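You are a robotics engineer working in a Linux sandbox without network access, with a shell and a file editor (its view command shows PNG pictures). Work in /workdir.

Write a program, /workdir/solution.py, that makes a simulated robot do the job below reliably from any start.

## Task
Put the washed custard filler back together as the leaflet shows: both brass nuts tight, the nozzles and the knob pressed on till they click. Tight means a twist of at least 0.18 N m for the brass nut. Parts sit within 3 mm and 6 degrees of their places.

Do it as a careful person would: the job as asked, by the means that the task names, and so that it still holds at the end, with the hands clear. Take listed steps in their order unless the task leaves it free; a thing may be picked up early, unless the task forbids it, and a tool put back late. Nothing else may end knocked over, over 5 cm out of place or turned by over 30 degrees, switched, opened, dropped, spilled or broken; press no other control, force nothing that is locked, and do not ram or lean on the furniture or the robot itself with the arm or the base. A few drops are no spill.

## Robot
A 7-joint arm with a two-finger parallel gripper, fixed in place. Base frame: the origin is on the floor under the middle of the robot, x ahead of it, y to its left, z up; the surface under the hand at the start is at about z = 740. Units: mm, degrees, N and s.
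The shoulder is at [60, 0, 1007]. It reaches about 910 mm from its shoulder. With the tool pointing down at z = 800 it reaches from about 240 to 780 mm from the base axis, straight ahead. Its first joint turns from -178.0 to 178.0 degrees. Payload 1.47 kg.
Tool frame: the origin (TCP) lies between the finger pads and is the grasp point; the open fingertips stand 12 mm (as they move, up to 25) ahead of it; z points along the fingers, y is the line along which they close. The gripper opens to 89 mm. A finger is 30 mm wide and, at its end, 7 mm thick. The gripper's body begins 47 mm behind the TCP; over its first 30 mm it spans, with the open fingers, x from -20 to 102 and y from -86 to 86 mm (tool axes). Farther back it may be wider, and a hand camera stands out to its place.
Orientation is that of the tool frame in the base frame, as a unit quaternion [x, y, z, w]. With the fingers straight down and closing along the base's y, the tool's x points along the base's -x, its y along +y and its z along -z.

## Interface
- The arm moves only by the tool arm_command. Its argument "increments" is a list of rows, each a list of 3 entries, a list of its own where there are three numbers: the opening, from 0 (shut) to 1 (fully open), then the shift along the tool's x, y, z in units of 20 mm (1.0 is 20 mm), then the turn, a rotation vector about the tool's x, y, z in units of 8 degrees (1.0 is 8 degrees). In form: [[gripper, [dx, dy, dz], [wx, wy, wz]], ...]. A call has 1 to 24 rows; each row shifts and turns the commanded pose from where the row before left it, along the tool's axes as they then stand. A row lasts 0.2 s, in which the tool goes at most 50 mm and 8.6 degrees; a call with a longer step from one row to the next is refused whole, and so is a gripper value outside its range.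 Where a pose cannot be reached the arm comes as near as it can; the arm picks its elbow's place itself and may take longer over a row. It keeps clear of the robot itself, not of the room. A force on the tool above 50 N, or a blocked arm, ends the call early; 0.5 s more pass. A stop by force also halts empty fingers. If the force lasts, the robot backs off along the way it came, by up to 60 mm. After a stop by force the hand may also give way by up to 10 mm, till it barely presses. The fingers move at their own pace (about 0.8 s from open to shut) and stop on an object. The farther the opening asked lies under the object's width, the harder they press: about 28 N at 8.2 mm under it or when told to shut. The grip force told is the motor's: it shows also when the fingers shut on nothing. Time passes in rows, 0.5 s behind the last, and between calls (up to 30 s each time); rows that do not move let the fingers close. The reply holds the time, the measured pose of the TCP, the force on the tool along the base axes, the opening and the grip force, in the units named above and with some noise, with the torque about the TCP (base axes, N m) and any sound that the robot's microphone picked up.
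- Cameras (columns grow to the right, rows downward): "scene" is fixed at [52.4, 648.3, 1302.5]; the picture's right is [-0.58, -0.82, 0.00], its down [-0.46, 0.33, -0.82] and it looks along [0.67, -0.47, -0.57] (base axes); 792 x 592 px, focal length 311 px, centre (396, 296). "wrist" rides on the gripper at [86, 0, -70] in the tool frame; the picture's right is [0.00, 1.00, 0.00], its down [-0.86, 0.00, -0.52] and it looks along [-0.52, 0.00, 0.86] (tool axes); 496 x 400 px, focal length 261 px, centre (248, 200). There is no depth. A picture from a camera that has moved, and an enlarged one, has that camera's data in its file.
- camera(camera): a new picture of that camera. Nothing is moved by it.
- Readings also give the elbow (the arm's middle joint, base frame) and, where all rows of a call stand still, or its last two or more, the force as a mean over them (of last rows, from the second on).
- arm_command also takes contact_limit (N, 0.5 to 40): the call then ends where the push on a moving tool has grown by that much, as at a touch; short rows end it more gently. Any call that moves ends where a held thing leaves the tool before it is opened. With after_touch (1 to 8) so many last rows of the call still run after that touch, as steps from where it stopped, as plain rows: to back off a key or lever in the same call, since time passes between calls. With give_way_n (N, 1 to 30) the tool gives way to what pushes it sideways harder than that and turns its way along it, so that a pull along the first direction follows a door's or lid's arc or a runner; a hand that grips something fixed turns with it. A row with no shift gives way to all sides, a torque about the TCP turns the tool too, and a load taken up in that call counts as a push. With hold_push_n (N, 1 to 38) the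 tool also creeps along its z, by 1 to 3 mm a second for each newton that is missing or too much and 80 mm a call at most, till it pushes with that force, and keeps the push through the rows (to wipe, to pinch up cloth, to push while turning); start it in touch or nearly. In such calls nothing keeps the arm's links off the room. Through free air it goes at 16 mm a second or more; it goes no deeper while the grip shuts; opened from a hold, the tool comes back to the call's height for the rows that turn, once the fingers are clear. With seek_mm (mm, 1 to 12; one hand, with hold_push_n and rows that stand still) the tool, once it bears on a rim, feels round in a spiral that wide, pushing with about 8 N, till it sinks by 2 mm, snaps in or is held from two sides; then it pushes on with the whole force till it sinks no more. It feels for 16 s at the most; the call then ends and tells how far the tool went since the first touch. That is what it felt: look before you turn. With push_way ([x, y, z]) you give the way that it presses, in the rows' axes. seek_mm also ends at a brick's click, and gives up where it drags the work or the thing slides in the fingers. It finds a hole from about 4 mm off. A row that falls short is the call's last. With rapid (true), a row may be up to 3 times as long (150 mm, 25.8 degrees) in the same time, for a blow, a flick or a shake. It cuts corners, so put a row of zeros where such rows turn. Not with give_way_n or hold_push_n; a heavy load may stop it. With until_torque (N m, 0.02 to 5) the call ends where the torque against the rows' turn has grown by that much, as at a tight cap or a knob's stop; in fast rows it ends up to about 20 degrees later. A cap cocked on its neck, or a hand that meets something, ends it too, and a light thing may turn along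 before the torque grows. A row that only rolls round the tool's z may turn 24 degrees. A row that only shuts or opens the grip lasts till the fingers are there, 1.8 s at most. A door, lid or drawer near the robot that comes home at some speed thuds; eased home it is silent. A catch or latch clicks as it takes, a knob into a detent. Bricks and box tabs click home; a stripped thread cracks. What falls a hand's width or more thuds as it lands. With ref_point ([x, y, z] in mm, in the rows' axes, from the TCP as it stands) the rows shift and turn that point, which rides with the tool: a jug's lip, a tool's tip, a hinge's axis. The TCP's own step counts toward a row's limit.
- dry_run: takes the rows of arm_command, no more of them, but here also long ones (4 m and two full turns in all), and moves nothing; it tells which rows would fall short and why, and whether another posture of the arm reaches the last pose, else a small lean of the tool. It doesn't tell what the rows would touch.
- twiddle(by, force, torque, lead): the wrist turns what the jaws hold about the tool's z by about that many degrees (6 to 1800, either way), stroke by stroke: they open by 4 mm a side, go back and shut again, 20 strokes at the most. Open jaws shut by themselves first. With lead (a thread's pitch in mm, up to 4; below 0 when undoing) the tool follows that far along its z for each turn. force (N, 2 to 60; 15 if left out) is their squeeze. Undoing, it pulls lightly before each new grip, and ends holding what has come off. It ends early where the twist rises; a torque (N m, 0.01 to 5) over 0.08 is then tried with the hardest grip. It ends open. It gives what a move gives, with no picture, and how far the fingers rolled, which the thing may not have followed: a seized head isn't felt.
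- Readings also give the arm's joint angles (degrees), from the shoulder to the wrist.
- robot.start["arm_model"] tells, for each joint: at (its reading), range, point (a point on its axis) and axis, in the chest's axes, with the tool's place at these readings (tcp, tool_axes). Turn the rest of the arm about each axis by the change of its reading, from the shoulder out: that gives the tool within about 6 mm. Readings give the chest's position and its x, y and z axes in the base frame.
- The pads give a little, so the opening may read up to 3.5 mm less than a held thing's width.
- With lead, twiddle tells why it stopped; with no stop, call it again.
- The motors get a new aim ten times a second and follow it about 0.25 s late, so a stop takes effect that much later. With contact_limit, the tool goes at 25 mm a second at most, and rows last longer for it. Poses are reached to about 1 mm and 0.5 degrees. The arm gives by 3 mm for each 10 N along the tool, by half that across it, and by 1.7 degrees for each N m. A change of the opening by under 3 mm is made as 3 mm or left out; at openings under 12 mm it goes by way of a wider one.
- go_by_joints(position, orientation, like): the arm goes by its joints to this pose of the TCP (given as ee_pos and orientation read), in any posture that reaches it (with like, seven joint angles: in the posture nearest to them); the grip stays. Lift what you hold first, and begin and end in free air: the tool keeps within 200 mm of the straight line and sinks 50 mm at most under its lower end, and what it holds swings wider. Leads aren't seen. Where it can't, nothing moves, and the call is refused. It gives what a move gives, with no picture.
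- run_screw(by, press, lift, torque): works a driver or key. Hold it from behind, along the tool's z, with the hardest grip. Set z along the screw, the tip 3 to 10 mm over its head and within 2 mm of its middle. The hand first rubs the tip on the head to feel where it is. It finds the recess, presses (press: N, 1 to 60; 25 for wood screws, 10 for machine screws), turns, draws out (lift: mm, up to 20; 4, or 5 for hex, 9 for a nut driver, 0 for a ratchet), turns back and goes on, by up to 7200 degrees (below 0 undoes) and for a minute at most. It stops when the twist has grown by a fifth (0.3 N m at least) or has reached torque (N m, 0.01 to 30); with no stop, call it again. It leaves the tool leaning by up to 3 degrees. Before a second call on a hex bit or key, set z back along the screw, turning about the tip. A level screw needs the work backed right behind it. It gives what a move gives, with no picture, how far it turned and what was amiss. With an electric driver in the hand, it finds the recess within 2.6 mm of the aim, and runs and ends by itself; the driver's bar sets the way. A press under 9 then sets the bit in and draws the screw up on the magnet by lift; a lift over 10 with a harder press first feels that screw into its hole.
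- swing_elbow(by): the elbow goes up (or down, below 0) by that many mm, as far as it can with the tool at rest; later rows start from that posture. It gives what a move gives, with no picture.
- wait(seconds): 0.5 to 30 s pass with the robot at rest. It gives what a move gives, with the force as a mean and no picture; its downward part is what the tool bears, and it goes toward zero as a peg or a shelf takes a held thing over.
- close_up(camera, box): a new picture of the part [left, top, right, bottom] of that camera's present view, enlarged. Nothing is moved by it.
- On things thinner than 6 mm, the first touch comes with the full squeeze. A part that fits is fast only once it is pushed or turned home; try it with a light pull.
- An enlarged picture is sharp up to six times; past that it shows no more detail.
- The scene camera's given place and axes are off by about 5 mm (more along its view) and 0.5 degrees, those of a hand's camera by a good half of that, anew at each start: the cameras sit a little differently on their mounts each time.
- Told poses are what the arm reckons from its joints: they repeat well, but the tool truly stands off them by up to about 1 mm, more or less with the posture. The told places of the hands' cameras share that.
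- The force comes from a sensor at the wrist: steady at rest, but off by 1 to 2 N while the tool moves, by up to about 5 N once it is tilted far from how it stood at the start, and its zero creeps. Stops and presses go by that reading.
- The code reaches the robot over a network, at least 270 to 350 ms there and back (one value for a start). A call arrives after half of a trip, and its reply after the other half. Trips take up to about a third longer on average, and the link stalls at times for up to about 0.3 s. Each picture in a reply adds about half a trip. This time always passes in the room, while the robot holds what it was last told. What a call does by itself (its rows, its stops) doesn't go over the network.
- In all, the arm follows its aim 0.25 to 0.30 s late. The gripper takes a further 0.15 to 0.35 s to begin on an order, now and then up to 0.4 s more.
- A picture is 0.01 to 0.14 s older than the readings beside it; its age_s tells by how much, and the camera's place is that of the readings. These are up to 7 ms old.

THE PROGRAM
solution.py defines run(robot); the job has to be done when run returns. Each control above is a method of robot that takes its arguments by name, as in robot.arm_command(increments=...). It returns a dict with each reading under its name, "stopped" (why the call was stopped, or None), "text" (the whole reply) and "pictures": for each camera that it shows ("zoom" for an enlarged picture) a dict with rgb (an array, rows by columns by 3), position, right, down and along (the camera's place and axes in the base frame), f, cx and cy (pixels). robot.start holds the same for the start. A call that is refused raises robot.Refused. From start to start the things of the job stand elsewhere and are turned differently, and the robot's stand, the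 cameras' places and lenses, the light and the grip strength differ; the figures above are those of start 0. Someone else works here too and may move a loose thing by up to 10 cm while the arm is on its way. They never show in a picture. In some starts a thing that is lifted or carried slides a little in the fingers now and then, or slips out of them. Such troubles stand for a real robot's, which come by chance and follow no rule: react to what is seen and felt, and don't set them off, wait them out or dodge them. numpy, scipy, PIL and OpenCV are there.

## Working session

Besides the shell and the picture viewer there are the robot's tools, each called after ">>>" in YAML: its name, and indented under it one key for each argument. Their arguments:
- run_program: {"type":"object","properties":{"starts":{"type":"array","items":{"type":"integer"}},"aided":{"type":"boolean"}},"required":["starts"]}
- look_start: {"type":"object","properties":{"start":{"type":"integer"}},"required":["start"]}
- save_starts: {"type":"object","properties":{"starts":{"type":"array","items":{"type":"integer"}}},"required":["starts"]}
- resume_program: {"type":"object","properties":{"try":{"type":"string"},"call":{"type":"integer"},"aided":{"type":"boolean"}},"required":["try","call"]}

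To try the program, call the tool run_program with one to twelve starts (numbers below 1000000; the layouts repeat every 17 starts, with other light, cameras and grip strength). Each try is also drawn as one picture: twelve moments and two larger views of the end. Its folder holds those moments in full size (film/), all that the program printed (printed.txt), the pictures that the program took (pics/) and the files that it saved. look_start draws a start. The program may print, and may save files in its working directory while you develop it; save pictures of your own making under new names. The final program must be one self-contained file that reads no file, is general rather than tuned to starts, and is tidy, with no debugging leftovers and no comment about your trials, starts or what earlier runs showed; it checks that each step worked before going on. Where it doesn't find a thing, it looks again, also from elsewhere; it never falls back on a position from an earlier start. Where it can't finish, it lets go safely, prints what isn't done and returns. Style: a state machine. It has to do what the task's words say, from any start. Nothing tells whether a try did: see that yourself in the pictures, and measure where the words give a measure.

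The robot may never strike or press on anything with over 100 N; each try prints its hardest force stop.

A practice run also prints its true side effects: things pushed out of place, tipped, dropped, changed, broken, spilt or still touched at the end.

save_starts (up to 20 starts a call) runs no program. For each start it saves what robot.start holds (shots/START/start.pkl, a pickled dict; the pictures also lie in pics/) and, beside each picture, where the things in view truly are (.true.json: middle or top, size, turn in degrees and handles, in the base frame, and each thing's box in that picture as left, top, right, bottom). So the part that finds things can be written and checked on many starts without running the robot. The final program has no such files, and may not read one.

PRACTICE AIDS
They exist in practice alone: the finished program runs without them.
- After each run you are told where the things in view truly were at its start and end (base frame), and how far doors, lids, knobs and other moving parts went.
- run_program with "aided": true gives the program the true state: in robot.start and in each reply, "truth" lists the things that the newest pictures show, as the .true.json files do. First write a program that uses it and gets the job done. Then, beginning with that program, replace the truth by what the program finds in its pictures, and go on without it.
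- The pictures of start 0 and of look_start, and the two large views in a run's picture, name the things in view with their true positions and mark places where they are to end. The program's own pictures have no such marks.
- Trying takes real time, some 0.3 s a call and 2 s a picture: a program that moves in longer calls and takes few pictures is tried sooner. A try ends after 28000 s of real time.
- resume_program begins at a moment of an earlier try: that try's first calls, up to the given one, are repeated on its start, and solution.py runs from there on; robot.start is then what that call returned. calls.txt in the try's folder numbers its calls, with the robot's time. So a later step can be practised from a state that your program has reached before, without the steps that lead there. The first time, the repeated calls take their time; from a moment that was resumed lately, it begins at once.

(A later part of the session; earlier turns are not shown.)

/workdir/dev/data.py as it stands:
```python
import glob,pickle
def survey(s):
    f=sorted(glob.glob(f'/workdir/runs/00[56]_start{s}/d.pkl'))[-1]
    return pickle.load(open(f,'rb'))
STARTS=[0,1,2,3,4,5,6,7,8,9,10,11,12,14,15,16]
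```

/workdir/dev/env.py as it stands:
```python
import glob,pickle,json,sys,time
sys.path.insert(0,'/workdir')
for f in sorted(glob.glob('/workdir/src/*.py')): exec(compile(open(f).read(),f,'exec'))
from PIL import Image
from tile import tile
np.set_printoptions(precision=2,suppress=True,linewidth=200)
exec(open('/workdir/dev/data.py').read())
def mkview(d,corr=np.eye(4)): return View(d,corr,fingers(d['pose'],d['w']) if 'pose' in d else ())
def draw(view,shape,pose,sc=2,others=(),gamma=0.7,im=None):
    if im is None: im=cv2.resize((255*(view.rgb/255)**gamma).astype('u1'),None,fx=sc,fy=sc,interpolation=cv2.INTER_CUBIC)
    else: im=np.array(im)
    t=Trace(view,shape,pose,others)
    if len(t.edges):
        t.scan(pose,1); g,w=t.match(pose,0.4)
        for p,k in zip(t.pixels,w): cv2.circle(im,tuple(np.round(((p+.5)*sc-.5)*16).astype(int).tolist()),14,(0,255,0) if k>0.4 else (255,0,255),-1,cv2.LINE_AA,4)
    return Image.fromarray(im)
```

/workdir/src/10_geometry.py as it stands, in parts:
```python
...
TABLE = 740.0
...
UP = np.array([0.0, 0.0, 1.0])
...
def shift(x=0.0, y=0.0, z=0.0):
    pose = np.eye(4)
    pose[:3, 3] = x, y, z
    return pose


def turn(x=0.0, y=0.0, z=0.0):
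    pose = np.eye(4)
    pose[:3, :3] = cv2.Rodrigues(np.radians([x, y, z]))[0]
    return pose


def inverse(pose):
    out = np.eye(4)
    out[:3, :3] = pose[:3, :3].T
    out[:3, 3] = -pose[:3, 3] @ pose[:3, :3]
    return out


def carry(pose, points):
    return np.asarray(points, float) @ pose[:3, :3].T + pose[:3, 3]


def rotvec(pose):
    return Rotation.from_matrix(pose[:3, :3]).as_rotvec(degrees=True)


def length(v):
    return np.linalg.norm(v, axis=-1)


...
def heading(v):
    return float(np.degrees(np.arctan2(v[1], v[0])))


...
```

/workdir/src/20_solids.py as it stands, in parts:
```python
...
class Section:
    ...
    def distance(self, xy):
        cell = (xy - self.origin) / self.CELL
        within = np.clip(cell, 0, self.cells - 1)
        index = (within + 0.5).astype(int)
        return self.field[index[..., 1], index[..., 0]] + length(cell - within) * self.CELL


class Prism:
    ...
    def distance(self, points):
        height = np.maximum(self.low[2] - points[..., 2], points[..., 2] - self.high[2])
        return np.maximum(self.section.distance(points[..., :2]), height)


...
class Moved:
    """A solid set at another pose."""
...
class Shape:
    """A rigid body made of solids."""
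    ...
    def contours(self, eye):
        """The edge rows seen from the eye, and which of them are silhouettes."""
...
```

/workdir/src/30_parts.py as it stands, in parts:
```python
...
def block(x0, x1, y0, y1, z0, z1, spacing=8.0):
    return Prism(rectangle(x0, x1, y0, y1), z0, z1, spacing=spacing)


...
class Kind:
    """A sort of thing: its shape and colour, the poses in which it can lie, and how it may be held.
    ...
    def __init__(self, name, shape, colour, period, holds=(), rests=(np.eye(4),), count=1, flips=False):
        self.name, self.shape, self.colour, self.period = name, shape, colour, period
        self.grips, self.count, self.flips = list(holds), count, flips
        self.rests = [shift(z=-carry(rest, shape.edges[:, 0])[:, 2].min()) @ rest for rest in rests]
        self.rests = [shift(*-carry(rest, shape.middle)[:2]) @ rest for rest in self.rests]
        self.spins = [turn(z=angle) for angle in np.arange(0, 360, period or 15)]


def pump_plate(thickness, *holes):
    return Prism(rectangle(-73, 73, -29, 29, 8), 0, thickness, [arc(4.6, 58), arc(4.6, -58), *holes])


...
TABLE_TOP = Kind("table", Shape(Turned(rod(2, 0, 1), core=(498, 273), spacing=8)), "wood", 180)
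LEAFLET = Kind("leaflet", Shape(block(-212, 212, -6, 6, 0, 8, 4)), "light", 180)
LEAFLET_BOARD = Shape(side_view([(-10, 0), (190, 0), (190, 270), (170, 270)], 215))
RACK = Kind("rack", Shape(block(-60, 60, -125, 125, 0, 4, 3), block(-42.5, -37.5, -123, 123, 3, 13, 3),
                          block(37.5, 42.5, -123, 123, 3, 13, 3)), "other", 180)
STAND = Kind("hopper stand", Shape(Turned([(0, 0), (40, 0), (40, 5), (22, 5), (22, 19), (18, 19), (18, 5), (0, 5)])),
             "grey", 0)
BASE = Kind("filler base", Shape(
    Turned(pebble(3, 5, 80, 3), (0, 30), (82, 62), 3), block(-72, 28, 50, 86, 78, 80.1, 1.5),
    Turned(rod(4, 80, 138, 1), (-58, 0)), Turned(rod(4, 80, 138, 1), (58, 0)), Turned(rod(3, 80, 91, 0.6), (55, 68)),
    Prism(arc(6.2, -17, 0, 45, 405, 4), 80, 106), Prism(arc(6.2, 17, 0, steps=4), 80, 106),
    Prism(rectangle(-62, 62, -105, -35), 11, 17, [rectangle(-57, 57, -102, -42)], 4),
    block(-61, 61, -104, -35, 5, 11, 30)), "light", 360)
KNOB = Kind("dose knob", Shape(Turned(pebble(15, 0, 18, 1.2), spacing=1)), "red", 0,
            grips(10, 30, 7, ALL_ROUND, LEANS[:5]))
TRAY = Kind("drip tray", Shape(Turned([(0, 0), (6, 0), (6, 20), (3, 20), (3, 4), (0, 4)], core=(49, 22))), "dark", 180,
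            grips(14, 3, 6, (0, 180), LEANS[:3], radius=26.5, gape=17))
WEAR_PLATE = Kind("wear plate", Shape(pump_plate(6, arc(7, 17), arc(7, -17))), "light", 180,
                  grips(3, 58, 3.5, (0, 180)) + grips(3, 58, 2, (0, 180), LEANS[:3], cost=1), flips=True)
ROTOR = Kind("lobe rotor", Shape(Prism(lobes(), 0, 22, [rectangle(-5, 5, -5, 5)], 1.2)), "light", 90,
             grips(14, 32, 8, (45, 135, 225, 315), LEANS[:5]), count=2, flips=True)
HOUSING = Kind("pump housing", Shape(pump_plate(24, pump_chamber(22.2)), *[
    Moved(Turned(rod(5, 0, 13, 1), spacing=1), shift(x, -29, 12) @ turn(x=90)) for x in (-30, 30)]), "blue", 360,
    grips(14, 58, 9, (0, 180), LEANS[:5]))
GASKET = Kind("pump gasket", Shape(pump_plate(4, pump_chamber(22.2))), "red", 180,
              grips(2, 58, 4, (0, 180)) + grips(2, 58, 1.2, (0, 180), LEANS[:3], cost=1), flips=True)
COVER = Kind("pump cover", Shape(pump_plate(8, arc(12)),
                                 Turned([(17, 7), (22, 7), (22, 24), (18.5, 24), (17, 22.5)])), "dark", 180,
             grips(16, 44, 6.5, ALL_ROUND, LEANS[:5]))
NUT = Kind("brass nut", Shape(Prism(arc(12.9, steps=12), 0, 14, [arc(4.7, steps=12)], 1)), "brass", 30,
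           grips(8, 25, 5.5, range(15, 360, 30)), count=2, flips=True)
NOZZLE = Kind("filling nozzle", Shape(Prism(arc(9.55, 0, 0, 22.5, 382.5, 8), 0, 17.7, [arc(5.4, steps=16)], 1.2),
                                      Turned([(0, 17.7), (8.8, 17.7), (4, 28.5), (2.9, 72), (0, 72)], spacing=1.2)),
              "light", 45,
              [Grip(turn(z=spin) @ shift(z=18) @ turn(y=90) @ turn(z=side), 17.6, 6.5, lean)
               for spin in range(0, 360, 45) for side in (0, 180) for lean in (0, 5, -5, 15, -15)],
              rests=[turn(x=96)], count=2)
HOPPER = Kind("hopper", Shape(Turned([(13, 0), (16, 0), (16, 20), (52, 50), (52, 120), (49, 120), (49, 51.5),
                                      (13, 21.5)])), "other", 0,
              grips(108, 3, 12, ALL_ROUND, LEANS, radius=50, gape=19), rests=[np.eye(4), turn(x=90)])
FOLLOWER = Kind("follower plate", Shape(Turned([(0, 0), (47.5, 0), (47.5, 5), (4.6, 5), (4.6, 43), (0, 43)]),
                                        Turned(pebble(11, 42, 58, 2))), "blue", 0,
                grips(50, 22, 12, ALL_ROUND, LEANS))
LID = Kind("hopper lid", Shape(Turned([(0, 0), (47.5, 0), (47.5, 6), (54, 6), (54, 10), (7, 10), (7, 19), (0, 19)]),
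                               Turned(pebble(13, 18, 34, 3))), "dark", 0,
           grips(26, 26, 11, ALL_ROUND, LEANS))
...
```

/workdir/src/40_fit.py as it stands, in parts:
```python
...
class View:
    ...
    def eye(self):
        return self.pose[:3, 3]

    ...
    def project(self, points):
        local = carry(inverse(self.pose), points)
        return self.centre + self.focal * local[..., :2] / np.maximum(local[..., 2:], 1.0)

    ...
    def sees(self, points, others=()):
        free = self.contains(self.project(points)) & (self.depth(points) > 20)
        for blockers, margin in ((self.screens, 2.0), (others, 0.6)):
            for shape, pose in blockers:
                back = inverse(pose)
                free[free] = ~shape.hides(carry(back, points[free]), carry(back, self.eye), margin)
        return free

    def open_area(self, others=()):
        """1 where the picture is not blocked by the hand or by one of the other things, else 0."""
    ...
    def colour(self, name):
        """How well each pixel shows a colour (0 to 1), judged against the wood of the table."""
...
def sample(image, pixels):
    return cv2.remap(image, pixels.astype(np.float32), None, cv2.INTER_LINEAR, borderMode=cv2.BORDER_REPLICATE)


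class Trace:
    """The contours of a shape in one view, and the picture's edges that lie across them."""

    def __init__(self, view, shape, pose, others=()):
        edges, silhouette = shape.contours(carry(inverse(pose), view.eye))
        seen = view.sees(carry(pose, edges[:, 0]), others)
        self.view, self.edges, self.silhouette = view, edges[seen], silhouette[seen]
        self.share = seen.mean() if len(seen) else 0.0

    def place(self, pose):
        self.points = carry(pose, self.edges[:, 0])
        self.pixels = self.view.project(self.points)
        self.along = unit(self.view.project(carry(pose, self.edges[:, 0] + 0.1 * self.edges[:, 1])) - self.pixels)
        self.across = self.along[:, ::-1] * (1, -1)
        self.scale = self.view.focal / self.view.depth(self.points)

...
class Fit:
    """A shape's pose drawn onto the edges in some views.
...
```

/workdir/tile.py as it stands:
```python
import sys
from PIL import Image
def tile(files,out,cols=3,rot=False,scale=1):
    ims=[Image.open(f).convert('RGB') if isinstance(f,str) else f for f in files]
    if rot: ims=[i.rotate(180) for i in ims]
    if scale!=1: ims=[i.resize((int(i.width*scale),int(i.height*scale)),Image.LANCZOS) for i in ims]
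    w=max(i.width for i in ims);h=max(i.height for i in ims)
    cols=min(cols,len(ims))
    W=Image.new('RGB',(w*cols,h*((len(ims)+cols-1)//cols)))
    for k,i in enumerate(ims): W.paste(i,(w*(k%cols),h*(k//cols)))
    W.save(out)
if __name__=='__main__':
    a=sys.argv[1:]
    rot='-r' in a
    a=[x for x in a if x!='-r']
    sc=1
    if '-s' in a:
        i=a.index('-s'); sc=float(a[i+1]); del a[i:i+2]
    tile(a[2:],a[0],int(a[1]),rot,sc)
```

View /tmp/a.png

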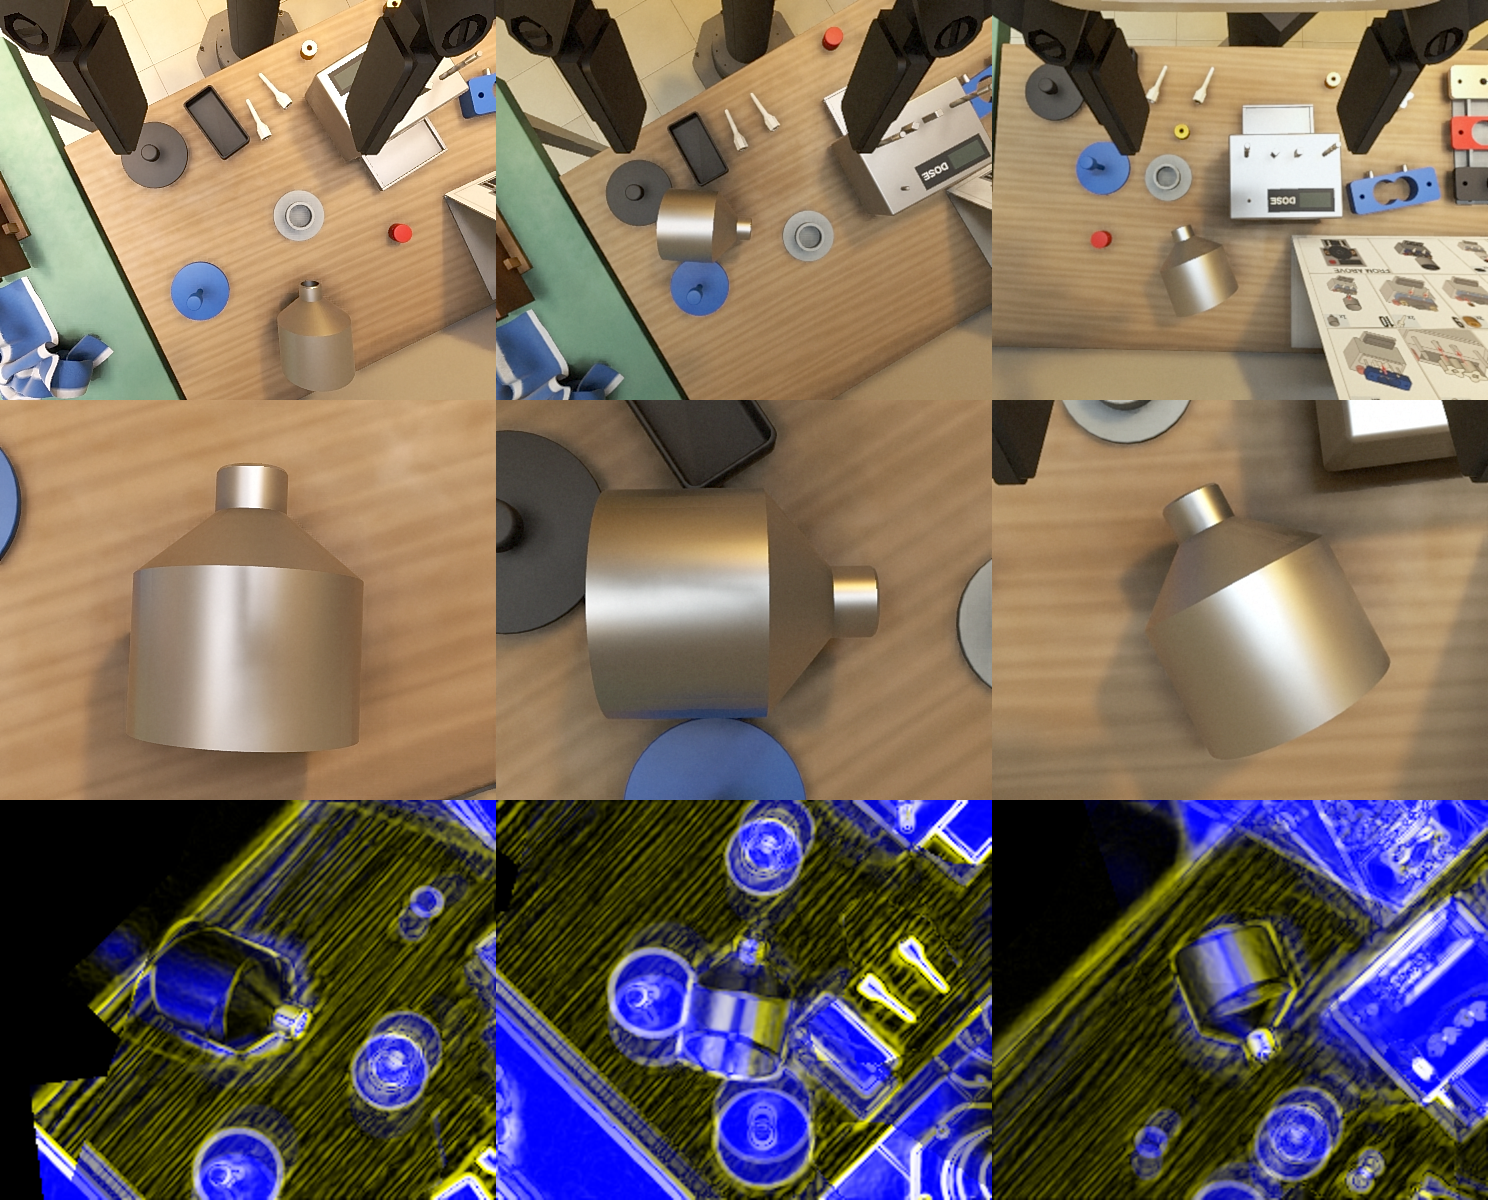

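```bash
cd /workdir; cat > /tmp/a.py <<'E'
exec(open('/workdir/dev/env.py').read())
def grain(view,sig,k):
    flat=cv2.GaussianBlur(view.tone,(0,0),sig) if sig else view.tone
    dx, dy = (cv2.Sobel(flat, cv2.CV_32F, *order) / 8 for order in ((1, 0), (0, 1)))
    xx, xy, yy = (cv2.GaussianBlur(np.einsum("ijk,ijk->ij", a, b),(0,0),1.0) for a, b in ((dx, dx), (dx, dy), (dy, dy)))
    e=xx+yy+k*k
    return np.dstack([(xx-yy)/e,2*xy/e])*view.open_area()[...,None]
def scores(view,G,shape,pose,offs):
    t=Trace(view,shape,pose)
    if len(t.edges)<20: return np.zeros(len(offs))
    t.place(pose); k=slice(None,None,max(1,len(t.edges)//60))
    px=view.project(t.points[k]+offs[:,None]); a=t.across[k]
    w=np.stack([a[:,0]**2-a[:,1]**2,2*a[:,0]*a[:,1]],1)
    return np.einsum('ijk,jk->i',sample(G,px),w)/len(w)*t.share
for s in (8,9,16):
    T,D=survey(s); i=[k for k,t in enumerate(T) if t['name']=='hopper'][0]; c=np.array(T[i]['centre'])
    V=[mkview(d) for d in D if d['tag']=='survey']
    for k in (2,4):
        t0=time.time()
        G={id(v):grain(v,0,k) for v in V}
        ax=np.arange(-40,40,4.); offs=np.stack(np.meshgrid(ax,ax,[0]),-1).reshape(-1,3)
        res=[]
        for bx in (-150,-70,10,90):
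          for by in (-145,-65,15,95):
            p=c+(bx,by,0); v=min(V,key=lambda v:length(v.eye-p)); best=(0,)
            for yaw in range(0,360,10):
                P=shift(*p[:2],TABLE)@turn(z=yaw)@HOPPER.rests[1]
                sc=scores(v,G[id(v)],HOPPER.shape,P,offs); j=sc.argmax()
                if sc[j]>best[0]: best=(round(sc[j],2),yaw,(p+offs[j]-c)[:2].tolist())
            res.append(best)
        print(s,k,sorted(res,reverse=True)[:3],time.time()-t0)
E
python3 /tmp/a.py
```

```text
8 2 [(np.float64(0.47), 110, [2.0, -1.0]), (np.float64(0.45), 320, [26.0, -169.0]), (np.float64(0.45), 300, [-70.0, -149.0])] 3.429654836654663
8 4 [(np.float64(0.41), 110, [2.0, -1.0]), (np.float64(0.34), 310, [46.0, -181.0]), (np.float64(0.33), 300, [-162.0, 3.0])] 3.0874667167663574
9 2 [(np.float64(0.51), 10, [2.0, -1.0]), (np.float64(0.46), 220, [-78.0, -69.0]), (np.float64(0.46), 120, [78.0, -65.0])] 3.1550328731536865
9 4 [(np.float64(0.45), 10, [2.0, -1.0]), (np.float64(0.44), 220, [-78.0, -69.0]), (np.float64(0.39), 120, [78.0, -65.0])] 3.0393905639648438
16 2 [(np.float64(0.52), 310, [-70.0, 59.0]), (np.float64(0.46), 230, [-94.0, -97.0]), (np.float64(0.45), 310, [66.0, -117.0])] 3.100249767303467
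16 4 [(np.float64(0.46), 310, [-78.0, 67.0]), (np.float64(0.45), 230, [-94.0, -97.0]), (np.float64(0.44), 330, [-142.0, 119.0])] 3.122911214828491
```

```bash
cd /workdir; cat > /tmp/b.py <<'E'
exec(open('/workdir/dev/env.py').read())
ims=[];ims2=[]
for s in (8,9,16):
    T,D=survey(s); i=[k for k,t in enumerate(T) if t['name']=='hopper'][0]; c=np.array(T[i]['centre'])
    V=[mkview(d) for d in D if d['tag']=='survey']
    v=min(V,key=lambda v:length(v.eye-c))
    yaw={8:114,9:10,16:158}[s]
    P=shift(*c[:2],TABLE)@turn(z=yaw)@HOPPER.rests[1]
    f=Fit([v],HOPPER.shape,P,(8,8,.5,.1,.1,8),reach=9); print(f.score,carry(f.pose,HOPPER.shape.middle)-c)
    im=draw(v,HOPPER.shape,f.pose,4); p=v.project(c)*4; ims.append(im.crop((int(p[0])-248,int(p[1])-200,int(p[0])+248,int(p[1])+200)))
    v=mkview([d for d in D if d['tag']==i][0]); f=Fit([v],HOPPER.shape,f.pose,(8,8,3,.1,.1,8),reach=9); print(f.score,carry(f.pose,HOPPER.shape.middle)-c)
    ims2.append(draw(v,HOPPER.shape,f.pose,1))
tile(ims+ims2,'/tmp/a.png',3,True)
E
python3 /tmp/b.py
```

```text
0.5509021235344872 [ 2.29 -0.29  1.24]
0.7163067664168132 [ 0.96 -0.14  2.92]
0.4942536611197462 [2.18 0.02 0.17]
0.6325301229898572 [1.65 0.08 1.46]
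0.48485545873869657 [-3.47  1.13  0.46]
0.5710450304677533 [-1.84  1.13 -3.88]
```

View /tmp/a.png

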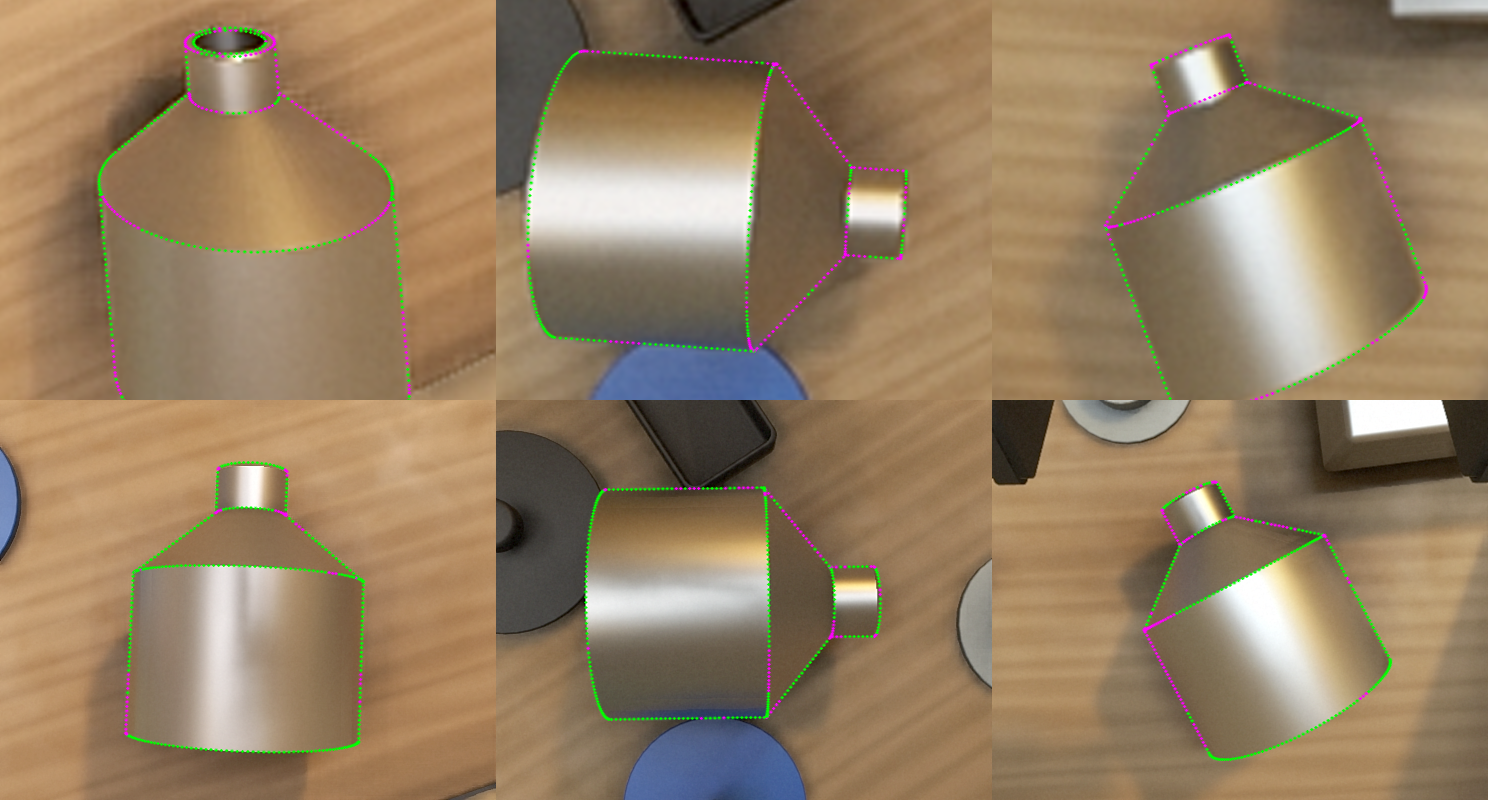

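```bash
cd /workdir; cat > src/50_search.py <<'E'
# ---------------------------------------------------------------- finding things

def grain(tone, noise, blur=0.1):
    """The direction of the edges in an image as doubled angles, of length near 1 where they stand out."""
    dx, dy = (cv2.Sobel(tone, cv2.CV_32F, *order) / 8 for order in ((1, 0), (0, 1)))
    xx, xy, yy = (cv2.GaussianBlur(np.einsum("ijk,ijk->ij", a, b), (0, 0), blur)
                  for a, b in ((dx, dx), (dx, dy), (dy, dy)))
    return np.stack([xx - yy, 2 * xy]) / (xx + yy + noise ** 2)


def lattice(reach, step):
    """Level offsets within a circle."""
    axis = np.arange(-(reach // step), reach // step + 1) * step
    offsets = np.stack(np.meshgrid(axis, axis, [0.0]), axis=-1).reshape(-1, 3)
    return offsets[length(offsets) <= reach]


def rummage(view, kind, poses, offsets, others=()):
    """Try each pose at each offset in one view. Gives (score, pose) for each pose's best offset, best first."""
    field = np.dstack([*grain(view.tone, 4.0, 1.0), view.colour(kind.colour)]) * view.open_area(others)[..., None]
    found = []
    for pose in poses:
        trace = Trace(view, kind.shape, pose, whole=True)
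        trace.edges = trace.edges[::max(1, len(trace.edges) // 70)]
        trace.place(pose)
        inner = carry(pose, trace.edges[::3, 0] - 1.2 * (trace.edges[::3, 2] + trace.edges[::3, 3]))
        u, v = trace.across.T
        edges = sample(field, view.project(trace.points + offsets[:, None]))
        score = np.mean(edges[..., 0] * (u * u - v * v) + edges[..., 1] * 2 * u * v, axis=1)
        score += (kind.colour != "other") * 0.5 * sample(field, view.project(inner + offsets[:, None]))[..., 2].mean(axis=1)
        found.append((float(score.max()), shift(*offsets[score.argmax()]) @ pose))
    return sorted(found, key=lambda hit: -hit[0])


class Template:
    """What a resting thing shows from above at the level that has most of its outline."""

    def __init__(self, kind, rest, cell):
        edges, _ = kind.shape.contours(carry(inverse(rest), 3000 * UP))
        points = carry(rest, edges[:, 0])
        heights = np.unique(np.round(points[:, 2]))
        crowd = [np.sum(np.abs(points[:, 2] - h) < 3) * (1 + h / 100) for h in heights]
        self.level = heights[np.argmax(crowd)]
        near = np.abs(points[:, 2] - self.level) < 8
        self.points, self.cell = points[near, :2], cell
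        tangents = edges[near, 1] @ rest[:3, :3].T
        self.normals = np.arctan2(tangents[:, 1], tangents[:, 0]) + np.pi / 2
        self.half = int(length(self.points).max() / cell) + 5
        axis = np.arange(-self.half, self.half + 1) * cell
        grid = np.stack(np.meshgrid(axis, axis, self.level + np.array([-18, -4, -0.5])), axis=-1)
        inside = (kind.shape.distance(carry(inverse(rest), grid)).min(axis=2) < 0).astype(np.float32)
        around = cv2.dilate(inside, cv2.getStructuringElement(cv2.MORPH_ELLIPSE, (7, 7))) - inside
        self.area = inside / inside.sum() - around / around.sum()

    def kernels(self, yaw):
        spin = cv2.getRotationMatrix2D((self.half, self.half), -yaw, 1)
        columns, rows = np.round(self.points @ spin[:, :2].T / self.cell).astype(int).T + self.half
        kernels = np.zeros((3, *self.area.shape), np.float32)
        for kernel, wave in zip(kernels, (np.cos, np.sin)):
            np.add.at(kernel, (rows, columns), wave(2 * (self.normals + np.radians(yaw))) / len(rows))
        kernels[2] = cv2.warpAffine(self.area, spin, self.area.shape)
        return kernels


class Mosaic:
    """Views merged into bird's-eye maps of edge direction and colour, in which outlines are searched."""

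    def __init__(self, views, frame, half_sizes, cell=2.0, blockers=()):
        self.views, self.frame, self.cell, self.half_sizes = views, frame, cell, np.array(half_sizes)
        x, y = np.meshgrid(*(np.arange(-half, half + 1, cell) for half in half_sizes))
        self.grid = carry(frame, np.stack([x, y, 0 * x], axis=-1))
        self.areas = [view.open_area(blockers) for view in views]
        self.tones = [cv2.GaussianBlur(v.tone, (0, 0), 0.3 * cell * v.focal / (v.eye[2] - TABLE)) for v in views]

    def maps(self, height, colour):
        points = self.grid * (1, 1, 0) + height * UP
        total, weights = np.zeros((3, *points.shape[:2]), np.float32), 1e-6
        for view, area, tone in zip(self.views, self.areas, self.tones):
            pixels = view.project(points).astype(np.float32)
            weight = (sample(area, pixels) > 0.99) * ((view.eye[2] - height) / length(points - view.eye)) ** 6
            total += weight * np.stack([*grain(sample(tone, pixels), 7.0), sample(view.colour(colour), pixels)])
            weights = weights + weight
        return (total / weights).astype(np.float32)

    def vacant(self, bodies):
        """1 outside the footprints of the bodies."""
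        mask = np.ones(self.grid.shape[:2], np.uint8)
        for shape, pose in bodies:
            cells = (carry(inverse(self.frame) @ pose, shape.skin)[:, :2] + self.half_sizes) / self.cell
            cv2.fillConvexPoly(mask, cv2.convexHull(cells.astype(np.int32)), 0)
        return cv2.erode(mask, np.ones((5, 5)))

    def search(self, kind, floor=TABLE, taken=(), yaws=None, keep=4):
        """The likeliest poses of a kind of thing lying at a height, as (score, pose) with the best first."""
        found = []
        for rest in kind.rests:
            template = Template(kind, rest, self.cell)
            maps = self.maps(floor + template.level, kind.colour)
            best, best_yaw = np.full(maps.shape[1:], -1, np.float32), np.zeros(maps.shape[1:])
            for yaw in yaws or kind.yaws(rest, min(10, np.degrees(2.0 / template.half))):
                score = sum(cv2.filter2D(m, -1, k, borderType=cv2.BORDER_CONSTANT)
                            for m, k in zip(maps, template.kernels(yaw))) / 2
                best_yaw[score > best] = yaw
                best = np.maximum(best, score)
            best *= self.vacant(taken)
            peaks = np.argwhere(best == ndimage.maximum_filter(best, 15))
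            for row, column in peaks[np.argsort(-best[tuple(peaks.T)])[:keep]]:
                yaw = heading(self.frame[:3, 0]) + best_yaw[row, column]
                found.append((float(best[row, column]), shift(*self.grid[row, column, :2], floor) @ turn(z=yaw) @ rest))
        return sorted(found, key=lambda hit: -hit[0])


E
python3 - <<'E'
import re
p='/workdir/src/40_fit.py'; s=open(p).read()
s=s.replace('''    def __init__(self, view, shape, pose, others=()):
        edges, silhouette = shape.contours(carry(inverse(pose), view.eye))
        seen = view.sees(carry(pose, edges[:, 0]), others)
''','''    def __init__(self, view, shape, pose, others=(), whole=False):
        edges, silhouette = shape.contours(carry(inverse(pose), view.eye))
        seen = np.ones(len(edges), bool) if whole else view.sees(carry(pose, edges[:, 0]), others)
''')
open(p,'w').write(s)
p='/workdir/src/30_parts.py'; s=open(p).read()
s=s.replace('''        self.spins = [turn(z=angle) for angle in np.arange(0, 360, period or 15)]
''','''        self.spins = [turn(z=angle) for angle in np.arange(0, 360, period or 15)]

    def yaws(self, pose, step):
        """The turns about the vertical that make the thing look different from how it lies."""
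        return np.arange(0, (self.period or 1) if abs(pose[2, 2]) > 0.99 else 360, step)
''')
open(p,'w').write(s)
E
cat > src/60_world.py <<'E'
# ---------------------------------------------------------------- what is known of the room

LYING = (8, 8, 1.5, 0.3, 0.3, 8)
LEANING = (8, 8, 6, 8, 8, 8)


class Thing:
    def __init__(self, kind, pose, score=0.0):
        self.kind, self.pose, self.score = kind, pose, score

    @property
    def body(self):
        return self.kind.shape, self.pose

    @property
    def middle(self):
        return carry(self.pose, self.kind.shape.middle)


def gap(body, others, enough=30.0):
    """The least distance between a body and some others, if it is less than `enough`."""
    shape, pose = body
    for other, other_pose in others:
        into_other = inverse(other_pose) @ pose
        for a, b, relative in ((shape, other, into_other), (other, shape, inverse(into_other))):
            middle = carry(relative, a.middle)
            if length(middle - np.clip(middle, b.low, b.high)) > a.radius + max(enough, 0):
                break
            points = carry(relative, a.skin)
            points = points[length(points - np.clip(points, b.low, b.high)) <= max(enough, 0)]
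            enough = min(enough, b.distance(points).min(initial=enough))
    return enough


def nearest_views(views, point, count=2):
    return sorted(views, key=lambda v: length(v.eye - point) + 500 * (not v.sees(point[None])[0]))[:count]


class World:
    def __init__(self):
        self.table = self.base = None
        self.fixtures, self.things = [], []

    def bodies(self, but=None):
        return [thing.body for thing in self.things if thing is not but]

    def tall(self):
        return [self.leaflet] + [t.body for t in self.things if t.kind in (BASE, HOPPER)]

    def find_table(self, views):
        pose = Mosaic(views, np.eye(4), (1100, 1100), 8).search(TABLE_TOP)[0][1]
        pose = pose if pose[:3, 1] @ pose[:3, 3] > 0 else pose @ turn(z=180)
        self.table = Fit(views, TABLE_TOP.shape, pose, (8, 8, 0.1, 0.01, 0.01, 1), reach=14).pose
        hits = Mosaic(views, self.table, (500, 275)).search(LEAFLET, yaws=range(-6, 7))
        self.leaflet = LEAFLET_BOARD, hits[0][1]

    def spot(self, mosaic, kind):
        """The best match for a kind of thing where no known thing lies."""
        plate = kind in (WEAR_PLATE, GASKET, COVER)
        taken = [self.leaflet] + [t.body for t in self.things if RACK not in (t.kind, kind)]
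        hits = mosaic.search(kind, TABLE + 10 * plate, taken)
        found = []
        for score, pose in hits:
            if score > hits[0][0] - 0.12 and gap((kind.shape, pose), taken) > -8:
                views = nearest_views(mosaic.views, carry(pose, kind.shape.middle))
                fit = Fit(views, kind.shape, pose, LEANING if plate else LYING, 6, self.tall())
                found.append(Thing(kind, fit.pose, score + fit.score))
        return sorted(found, key=lambda thing: -thing.score)


E
cat > dev/t_survey.py <<'E'
exec(open('/workdir/dev/env.py').read())
R={}
for s in map(int,sys.argv[1:]):
    t0=time.time();T,D=survey(s); V=[mkview(d) for d in D if d['tag']=='survey']
    W=World(); W.find_table(V); print(s,(inverse(W.table)@W.leaflet[1])[:2,3],end=' ')
    for k in (BASE,HOUSING,GASKET,FOLLOWER,WEAR_PLATE,LID,COVER,TRAY,KNOB,HOPPER,STAND,ROTOR,ROTOR,NUT,NUT,NOZZLE,NOZZLE,RACK):
        if k in (BASE,HOUSING,STAND): M=Mosaic(V,W.table,(560,300),blockers=W.tall())
        hits=W.spot(M,k)
        tr=[np.array(t['centre']) for t in T if t['name'].endswith(k.name)]
        if not tr and hits: tr=[hits[0].middle]
        ok=[min(length((h.middle-c)[:2]) for c in tr)<14 for h in hits]
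        good=[h.score for h,o in zip(hits,ok) if o]+[0]; bad=[h.score for h,o in zip(hits,ok) if not o]+[0]
        if hits: W.things.append(hits[0])
        R.setdefault(k.name+str(sum(t.kind is k for t in W.things)),[]).append(f'{good[0]*100:3.0f}/{bad[0]*100:<3.0f}')
    print((inverse(W.table)@W.things[-1].pose)[:2,3],round(time.time()-t0))
for k,v in R.items(): print(k.ljust(15),*v)
E
export OMP_NUM_THREADS=1 OPENBLAS_NUM_THREADS=1; python3 dev/t_survey.py 0 1 2 3 4 5 6 7 > /tmp/o1 2>&1 & python3 dev/t_survey.py 8 9 10 11 12 14 15 16 > /tmp/o2 2>&1; wait; cat /tmp/o1 /tmp/o2
```

```text
0 [-228.   79.] [ 547.34 -100.32] 25
1 [-248.   81.] [-462.44 -111.89] 29
2 [-216.   51.] [-457.12 -121.51] 32
3 [-250.   77.] [ 541.55 -178.41] 30
4 [-236.   75.] [-461.83  -52.1 ] 28
5 [-250.   77.] [ 540.27 -177.07] 29
6 [-248.   71.] [539.67 -18.22] 31
7 [-258.   77.] [-463.75  -98.33] 27
filler base1    127/77  116/79  122/0   120/0   114/0   128/82  116/79  125/84 
pump housing1   139/0     0/135 133/0   140/0   129/0     0/143 125/0     0/141
pump gasket1    161/0   156/0   149/0   150/0   152/0   160/0   146/0   155/0  
follower plate1 170/0   163/0   166/0   165/0   164/0   165/0   146/0   163/0  
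wear plate1     142/0   134/0   151/0   125/0   133/0   143/0   123/71  139/0  
hopper lid1     178/0   162/0   165/0   172/0   137/0   166/0   163/0   174/0  
pump cover1     125/0   121/0   132/0   124/0   101/0   113/0   116/0   125/0  
drip tray1      141/0   142/0   131/0   139/0   134/0   137/0   134/0   138/0  
dose knob1      155/0   152/0   136/0   146/0   141/0   157/0   119/0   157/0  
hopper1         138/0   119/0   115/0    96/0   108/0   130/0    94/0   114/0  
hopper stand1   133/0   118/0   139/0   124/0    37/34   36/35  114/0   132/0  
lobe rotor1     132/0   122/0   124/0   121/0   116/0   133/0   100/0   126/0  
lobe rotor2     131/0   113/0   117/0   117/0   114/0   132/0    93/0   123/0  
brass nut1      128/0   128/0   122/0   129/0   131/0   136/0   100/0   127/0  
brass nut2       68/58  125/0   113/0   116/0   119/0   128/0    88/0   127/0  
filling nozzle1 113/0   118/0   128/0   121/0   123/0   125/0   102/0   125/0  
filling nozzle2 113/0   114/0   124/0   117/0   118/0   125/0    86/62  123/0  
rack1            41/39   54/40   44/43   46/45   49/48   42/42   44/44   50/43 
8 [-242.   81.] [ 468.01 -175.15] 26
9 [-252.   75.] [-543.15  -87.49] 30
10 [-256.   67.] [-462.94 -187.27] 28
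11 [-266.   83.] [534.33 156.09] 30
12 [-262.   79.] [ 457.1  -138.77] 29
14 [-244.   75.] [463.2  -67.06] 29
15 [-142.   83.] [537.54 107.45] 31
16 [-248.   69.] [-534.14   71.91] 28
filler base1    138/0   130/0   122/75   99/66  122/0   127/79  122/0   122/0  
pump housing1   146/0     0/144   0/136   0/104 141/0     0/138   0/137 132/0  
pump gasket1    162/0   163/0   158/0   113/0   154/0   162/0   156/0   160/0  
follower plate1 172/0   143/0   168/0   130/0   170/0   168/0   170/0   168/0  
wear plate1     145/0   141/0   150/0   110/64  137/0   151/0   145/0   143/0  
hopper lid1     175/0   154/0   176/0   136/0   178/0   147/0   167/0   171/0  
pump cover1     135/0   131/0   120/0    95/63  127/0   115/0   130/0   130/0  
drip tray1      140/0   136/0   135/0   133/0   143/0   137/0   135/0   141/0  
dose knob1      168/0   154/0   153/0   114/0   154/0   145/0   153/0   158/0  
hopper1          37/33    0/32  126/0   104/0   130/0   134/0   121/0    79/28 
hopper stand1   134/0   128/0   144/0   104/0    37/36   36/35  132/0   132/0  
lobe rotor1     129/0   133/0   127/0    89/0   128/0   127/0   112/0   126/0  
lobe rotor2     129/0   126/0   125/0    88/0   122/0   125/0   107/0   124/0  
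brass nut1      123/0   128/0   117/0   108/0   125/0   132/0   123/0   131/0  
brass nut2      118/0   126/0   114/0    97/0   115/0   131/0   114/0   127/0  
filling nozzle1 132/0   132/0   125/0   102/0   103/76  129/0   122/0   120/0  
filling nozzle2 123/0     0/67  117/0    92/64  100/76  121/0   121/0   116/0  
rack1            50/47   40/40   48/47   46/46   50/50   40/38   45/42   42/41 
```

```bash
cd /workdir; cat > /tmp/b.py <<'E'
exec(open('/workdir/dev/env.py').read())
K=Kind('board',Shape(Moved(block(-212,212,0,320,-1,0,4),turn(x=56.2))),'light',360)
ims=[]
for s in (0,2,4,6,11,15,16,10):
    T,D=survey(s); V=[mkview(d) for d in D if d['tag']=='survey']
    W=World(); W.find_table(V); P=W.leaflet[1]
    vs=nearest_views(V,P[:3,3],4)
    offs=np.arange(-150,150,12.)[:,None]*W.table[:3,0]
    fs=[Fit(vs,K.shape,shift(*o)@P,(10,10,1,3,.1,3),reach=14,frame=W.table) for o in offs[::2]]
    f=max(fs,key=lambda f:f.score); r=inverse(W.table)@f.pose
    print(s,np.array([g.score for g in fs]),r[:3,3],rotvec(r))
    ims.append(draw(vs[0],K.shape,f.pose,1))
tile(ims,'/tmp/a.png',4,True,0.8)
E
python3 /tmp/b.py
```

```text
0 [0.44 0.48 0.5  0.49 0.53 0.59 0.71 0.55 0.48 0.44 0.47 0.38 0.38] [-230.88   72.93    7.79] [-4.01 -0.09  2.43]
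2 [0.51 0.51 0.51 0.48 0.49 0.52 0.58 0.61 0.45 0.42 0.47 0.38 0.37] [-214.19   46.43    7.76] [-4.38  0.    0.34]
4 [0.49 0.49 0.52 0.51 0.57 0.57 0.69 0.64 0.48 0.49 0.48 0.43 0.39] [-243.11   71.16    6.15] [-2.64 -0.09 -1.45]
6 [0.48 0.5  0.52 0.53 0.55 0.55 0.71 0.65 0.56 0.51 0.53 0.49 0.46] [-248.38   63.3    15.53] [-8.42 -0.1  -1.44]
11 [0.39 0.44 0.31 0.3  0.36 0.31 0.35 0.35 0.27 0.27 0.31 0.24 0.25] [-395.24   71.08   24.8 ] [-13.01  -0.03   1.68]
15 [0.45 0.52 0.51 0.49 0.5  0.5  0.75 0.75 0.54 0.5  0.55 0.43 0.42] [-141.05   79.99   -1.2 ] [ 3.58 -0.03 -0.04]
16 [0.51 0.51 0.57 0.56 0.58 0.58 0.82 0.82 0.54 0.5  0.59 0.5  0.43] [-249.09   65.74    0.61] [ 3.3  -0.17  0.37]
10 [0.55 0.55 0.59 0.6  0.61 0.61 0.87 0.87 0.57 0.56 0.62 0.46 0.41] [-255.01   65.08   -1.77] [ 3.84 -0.14  2.16]
```

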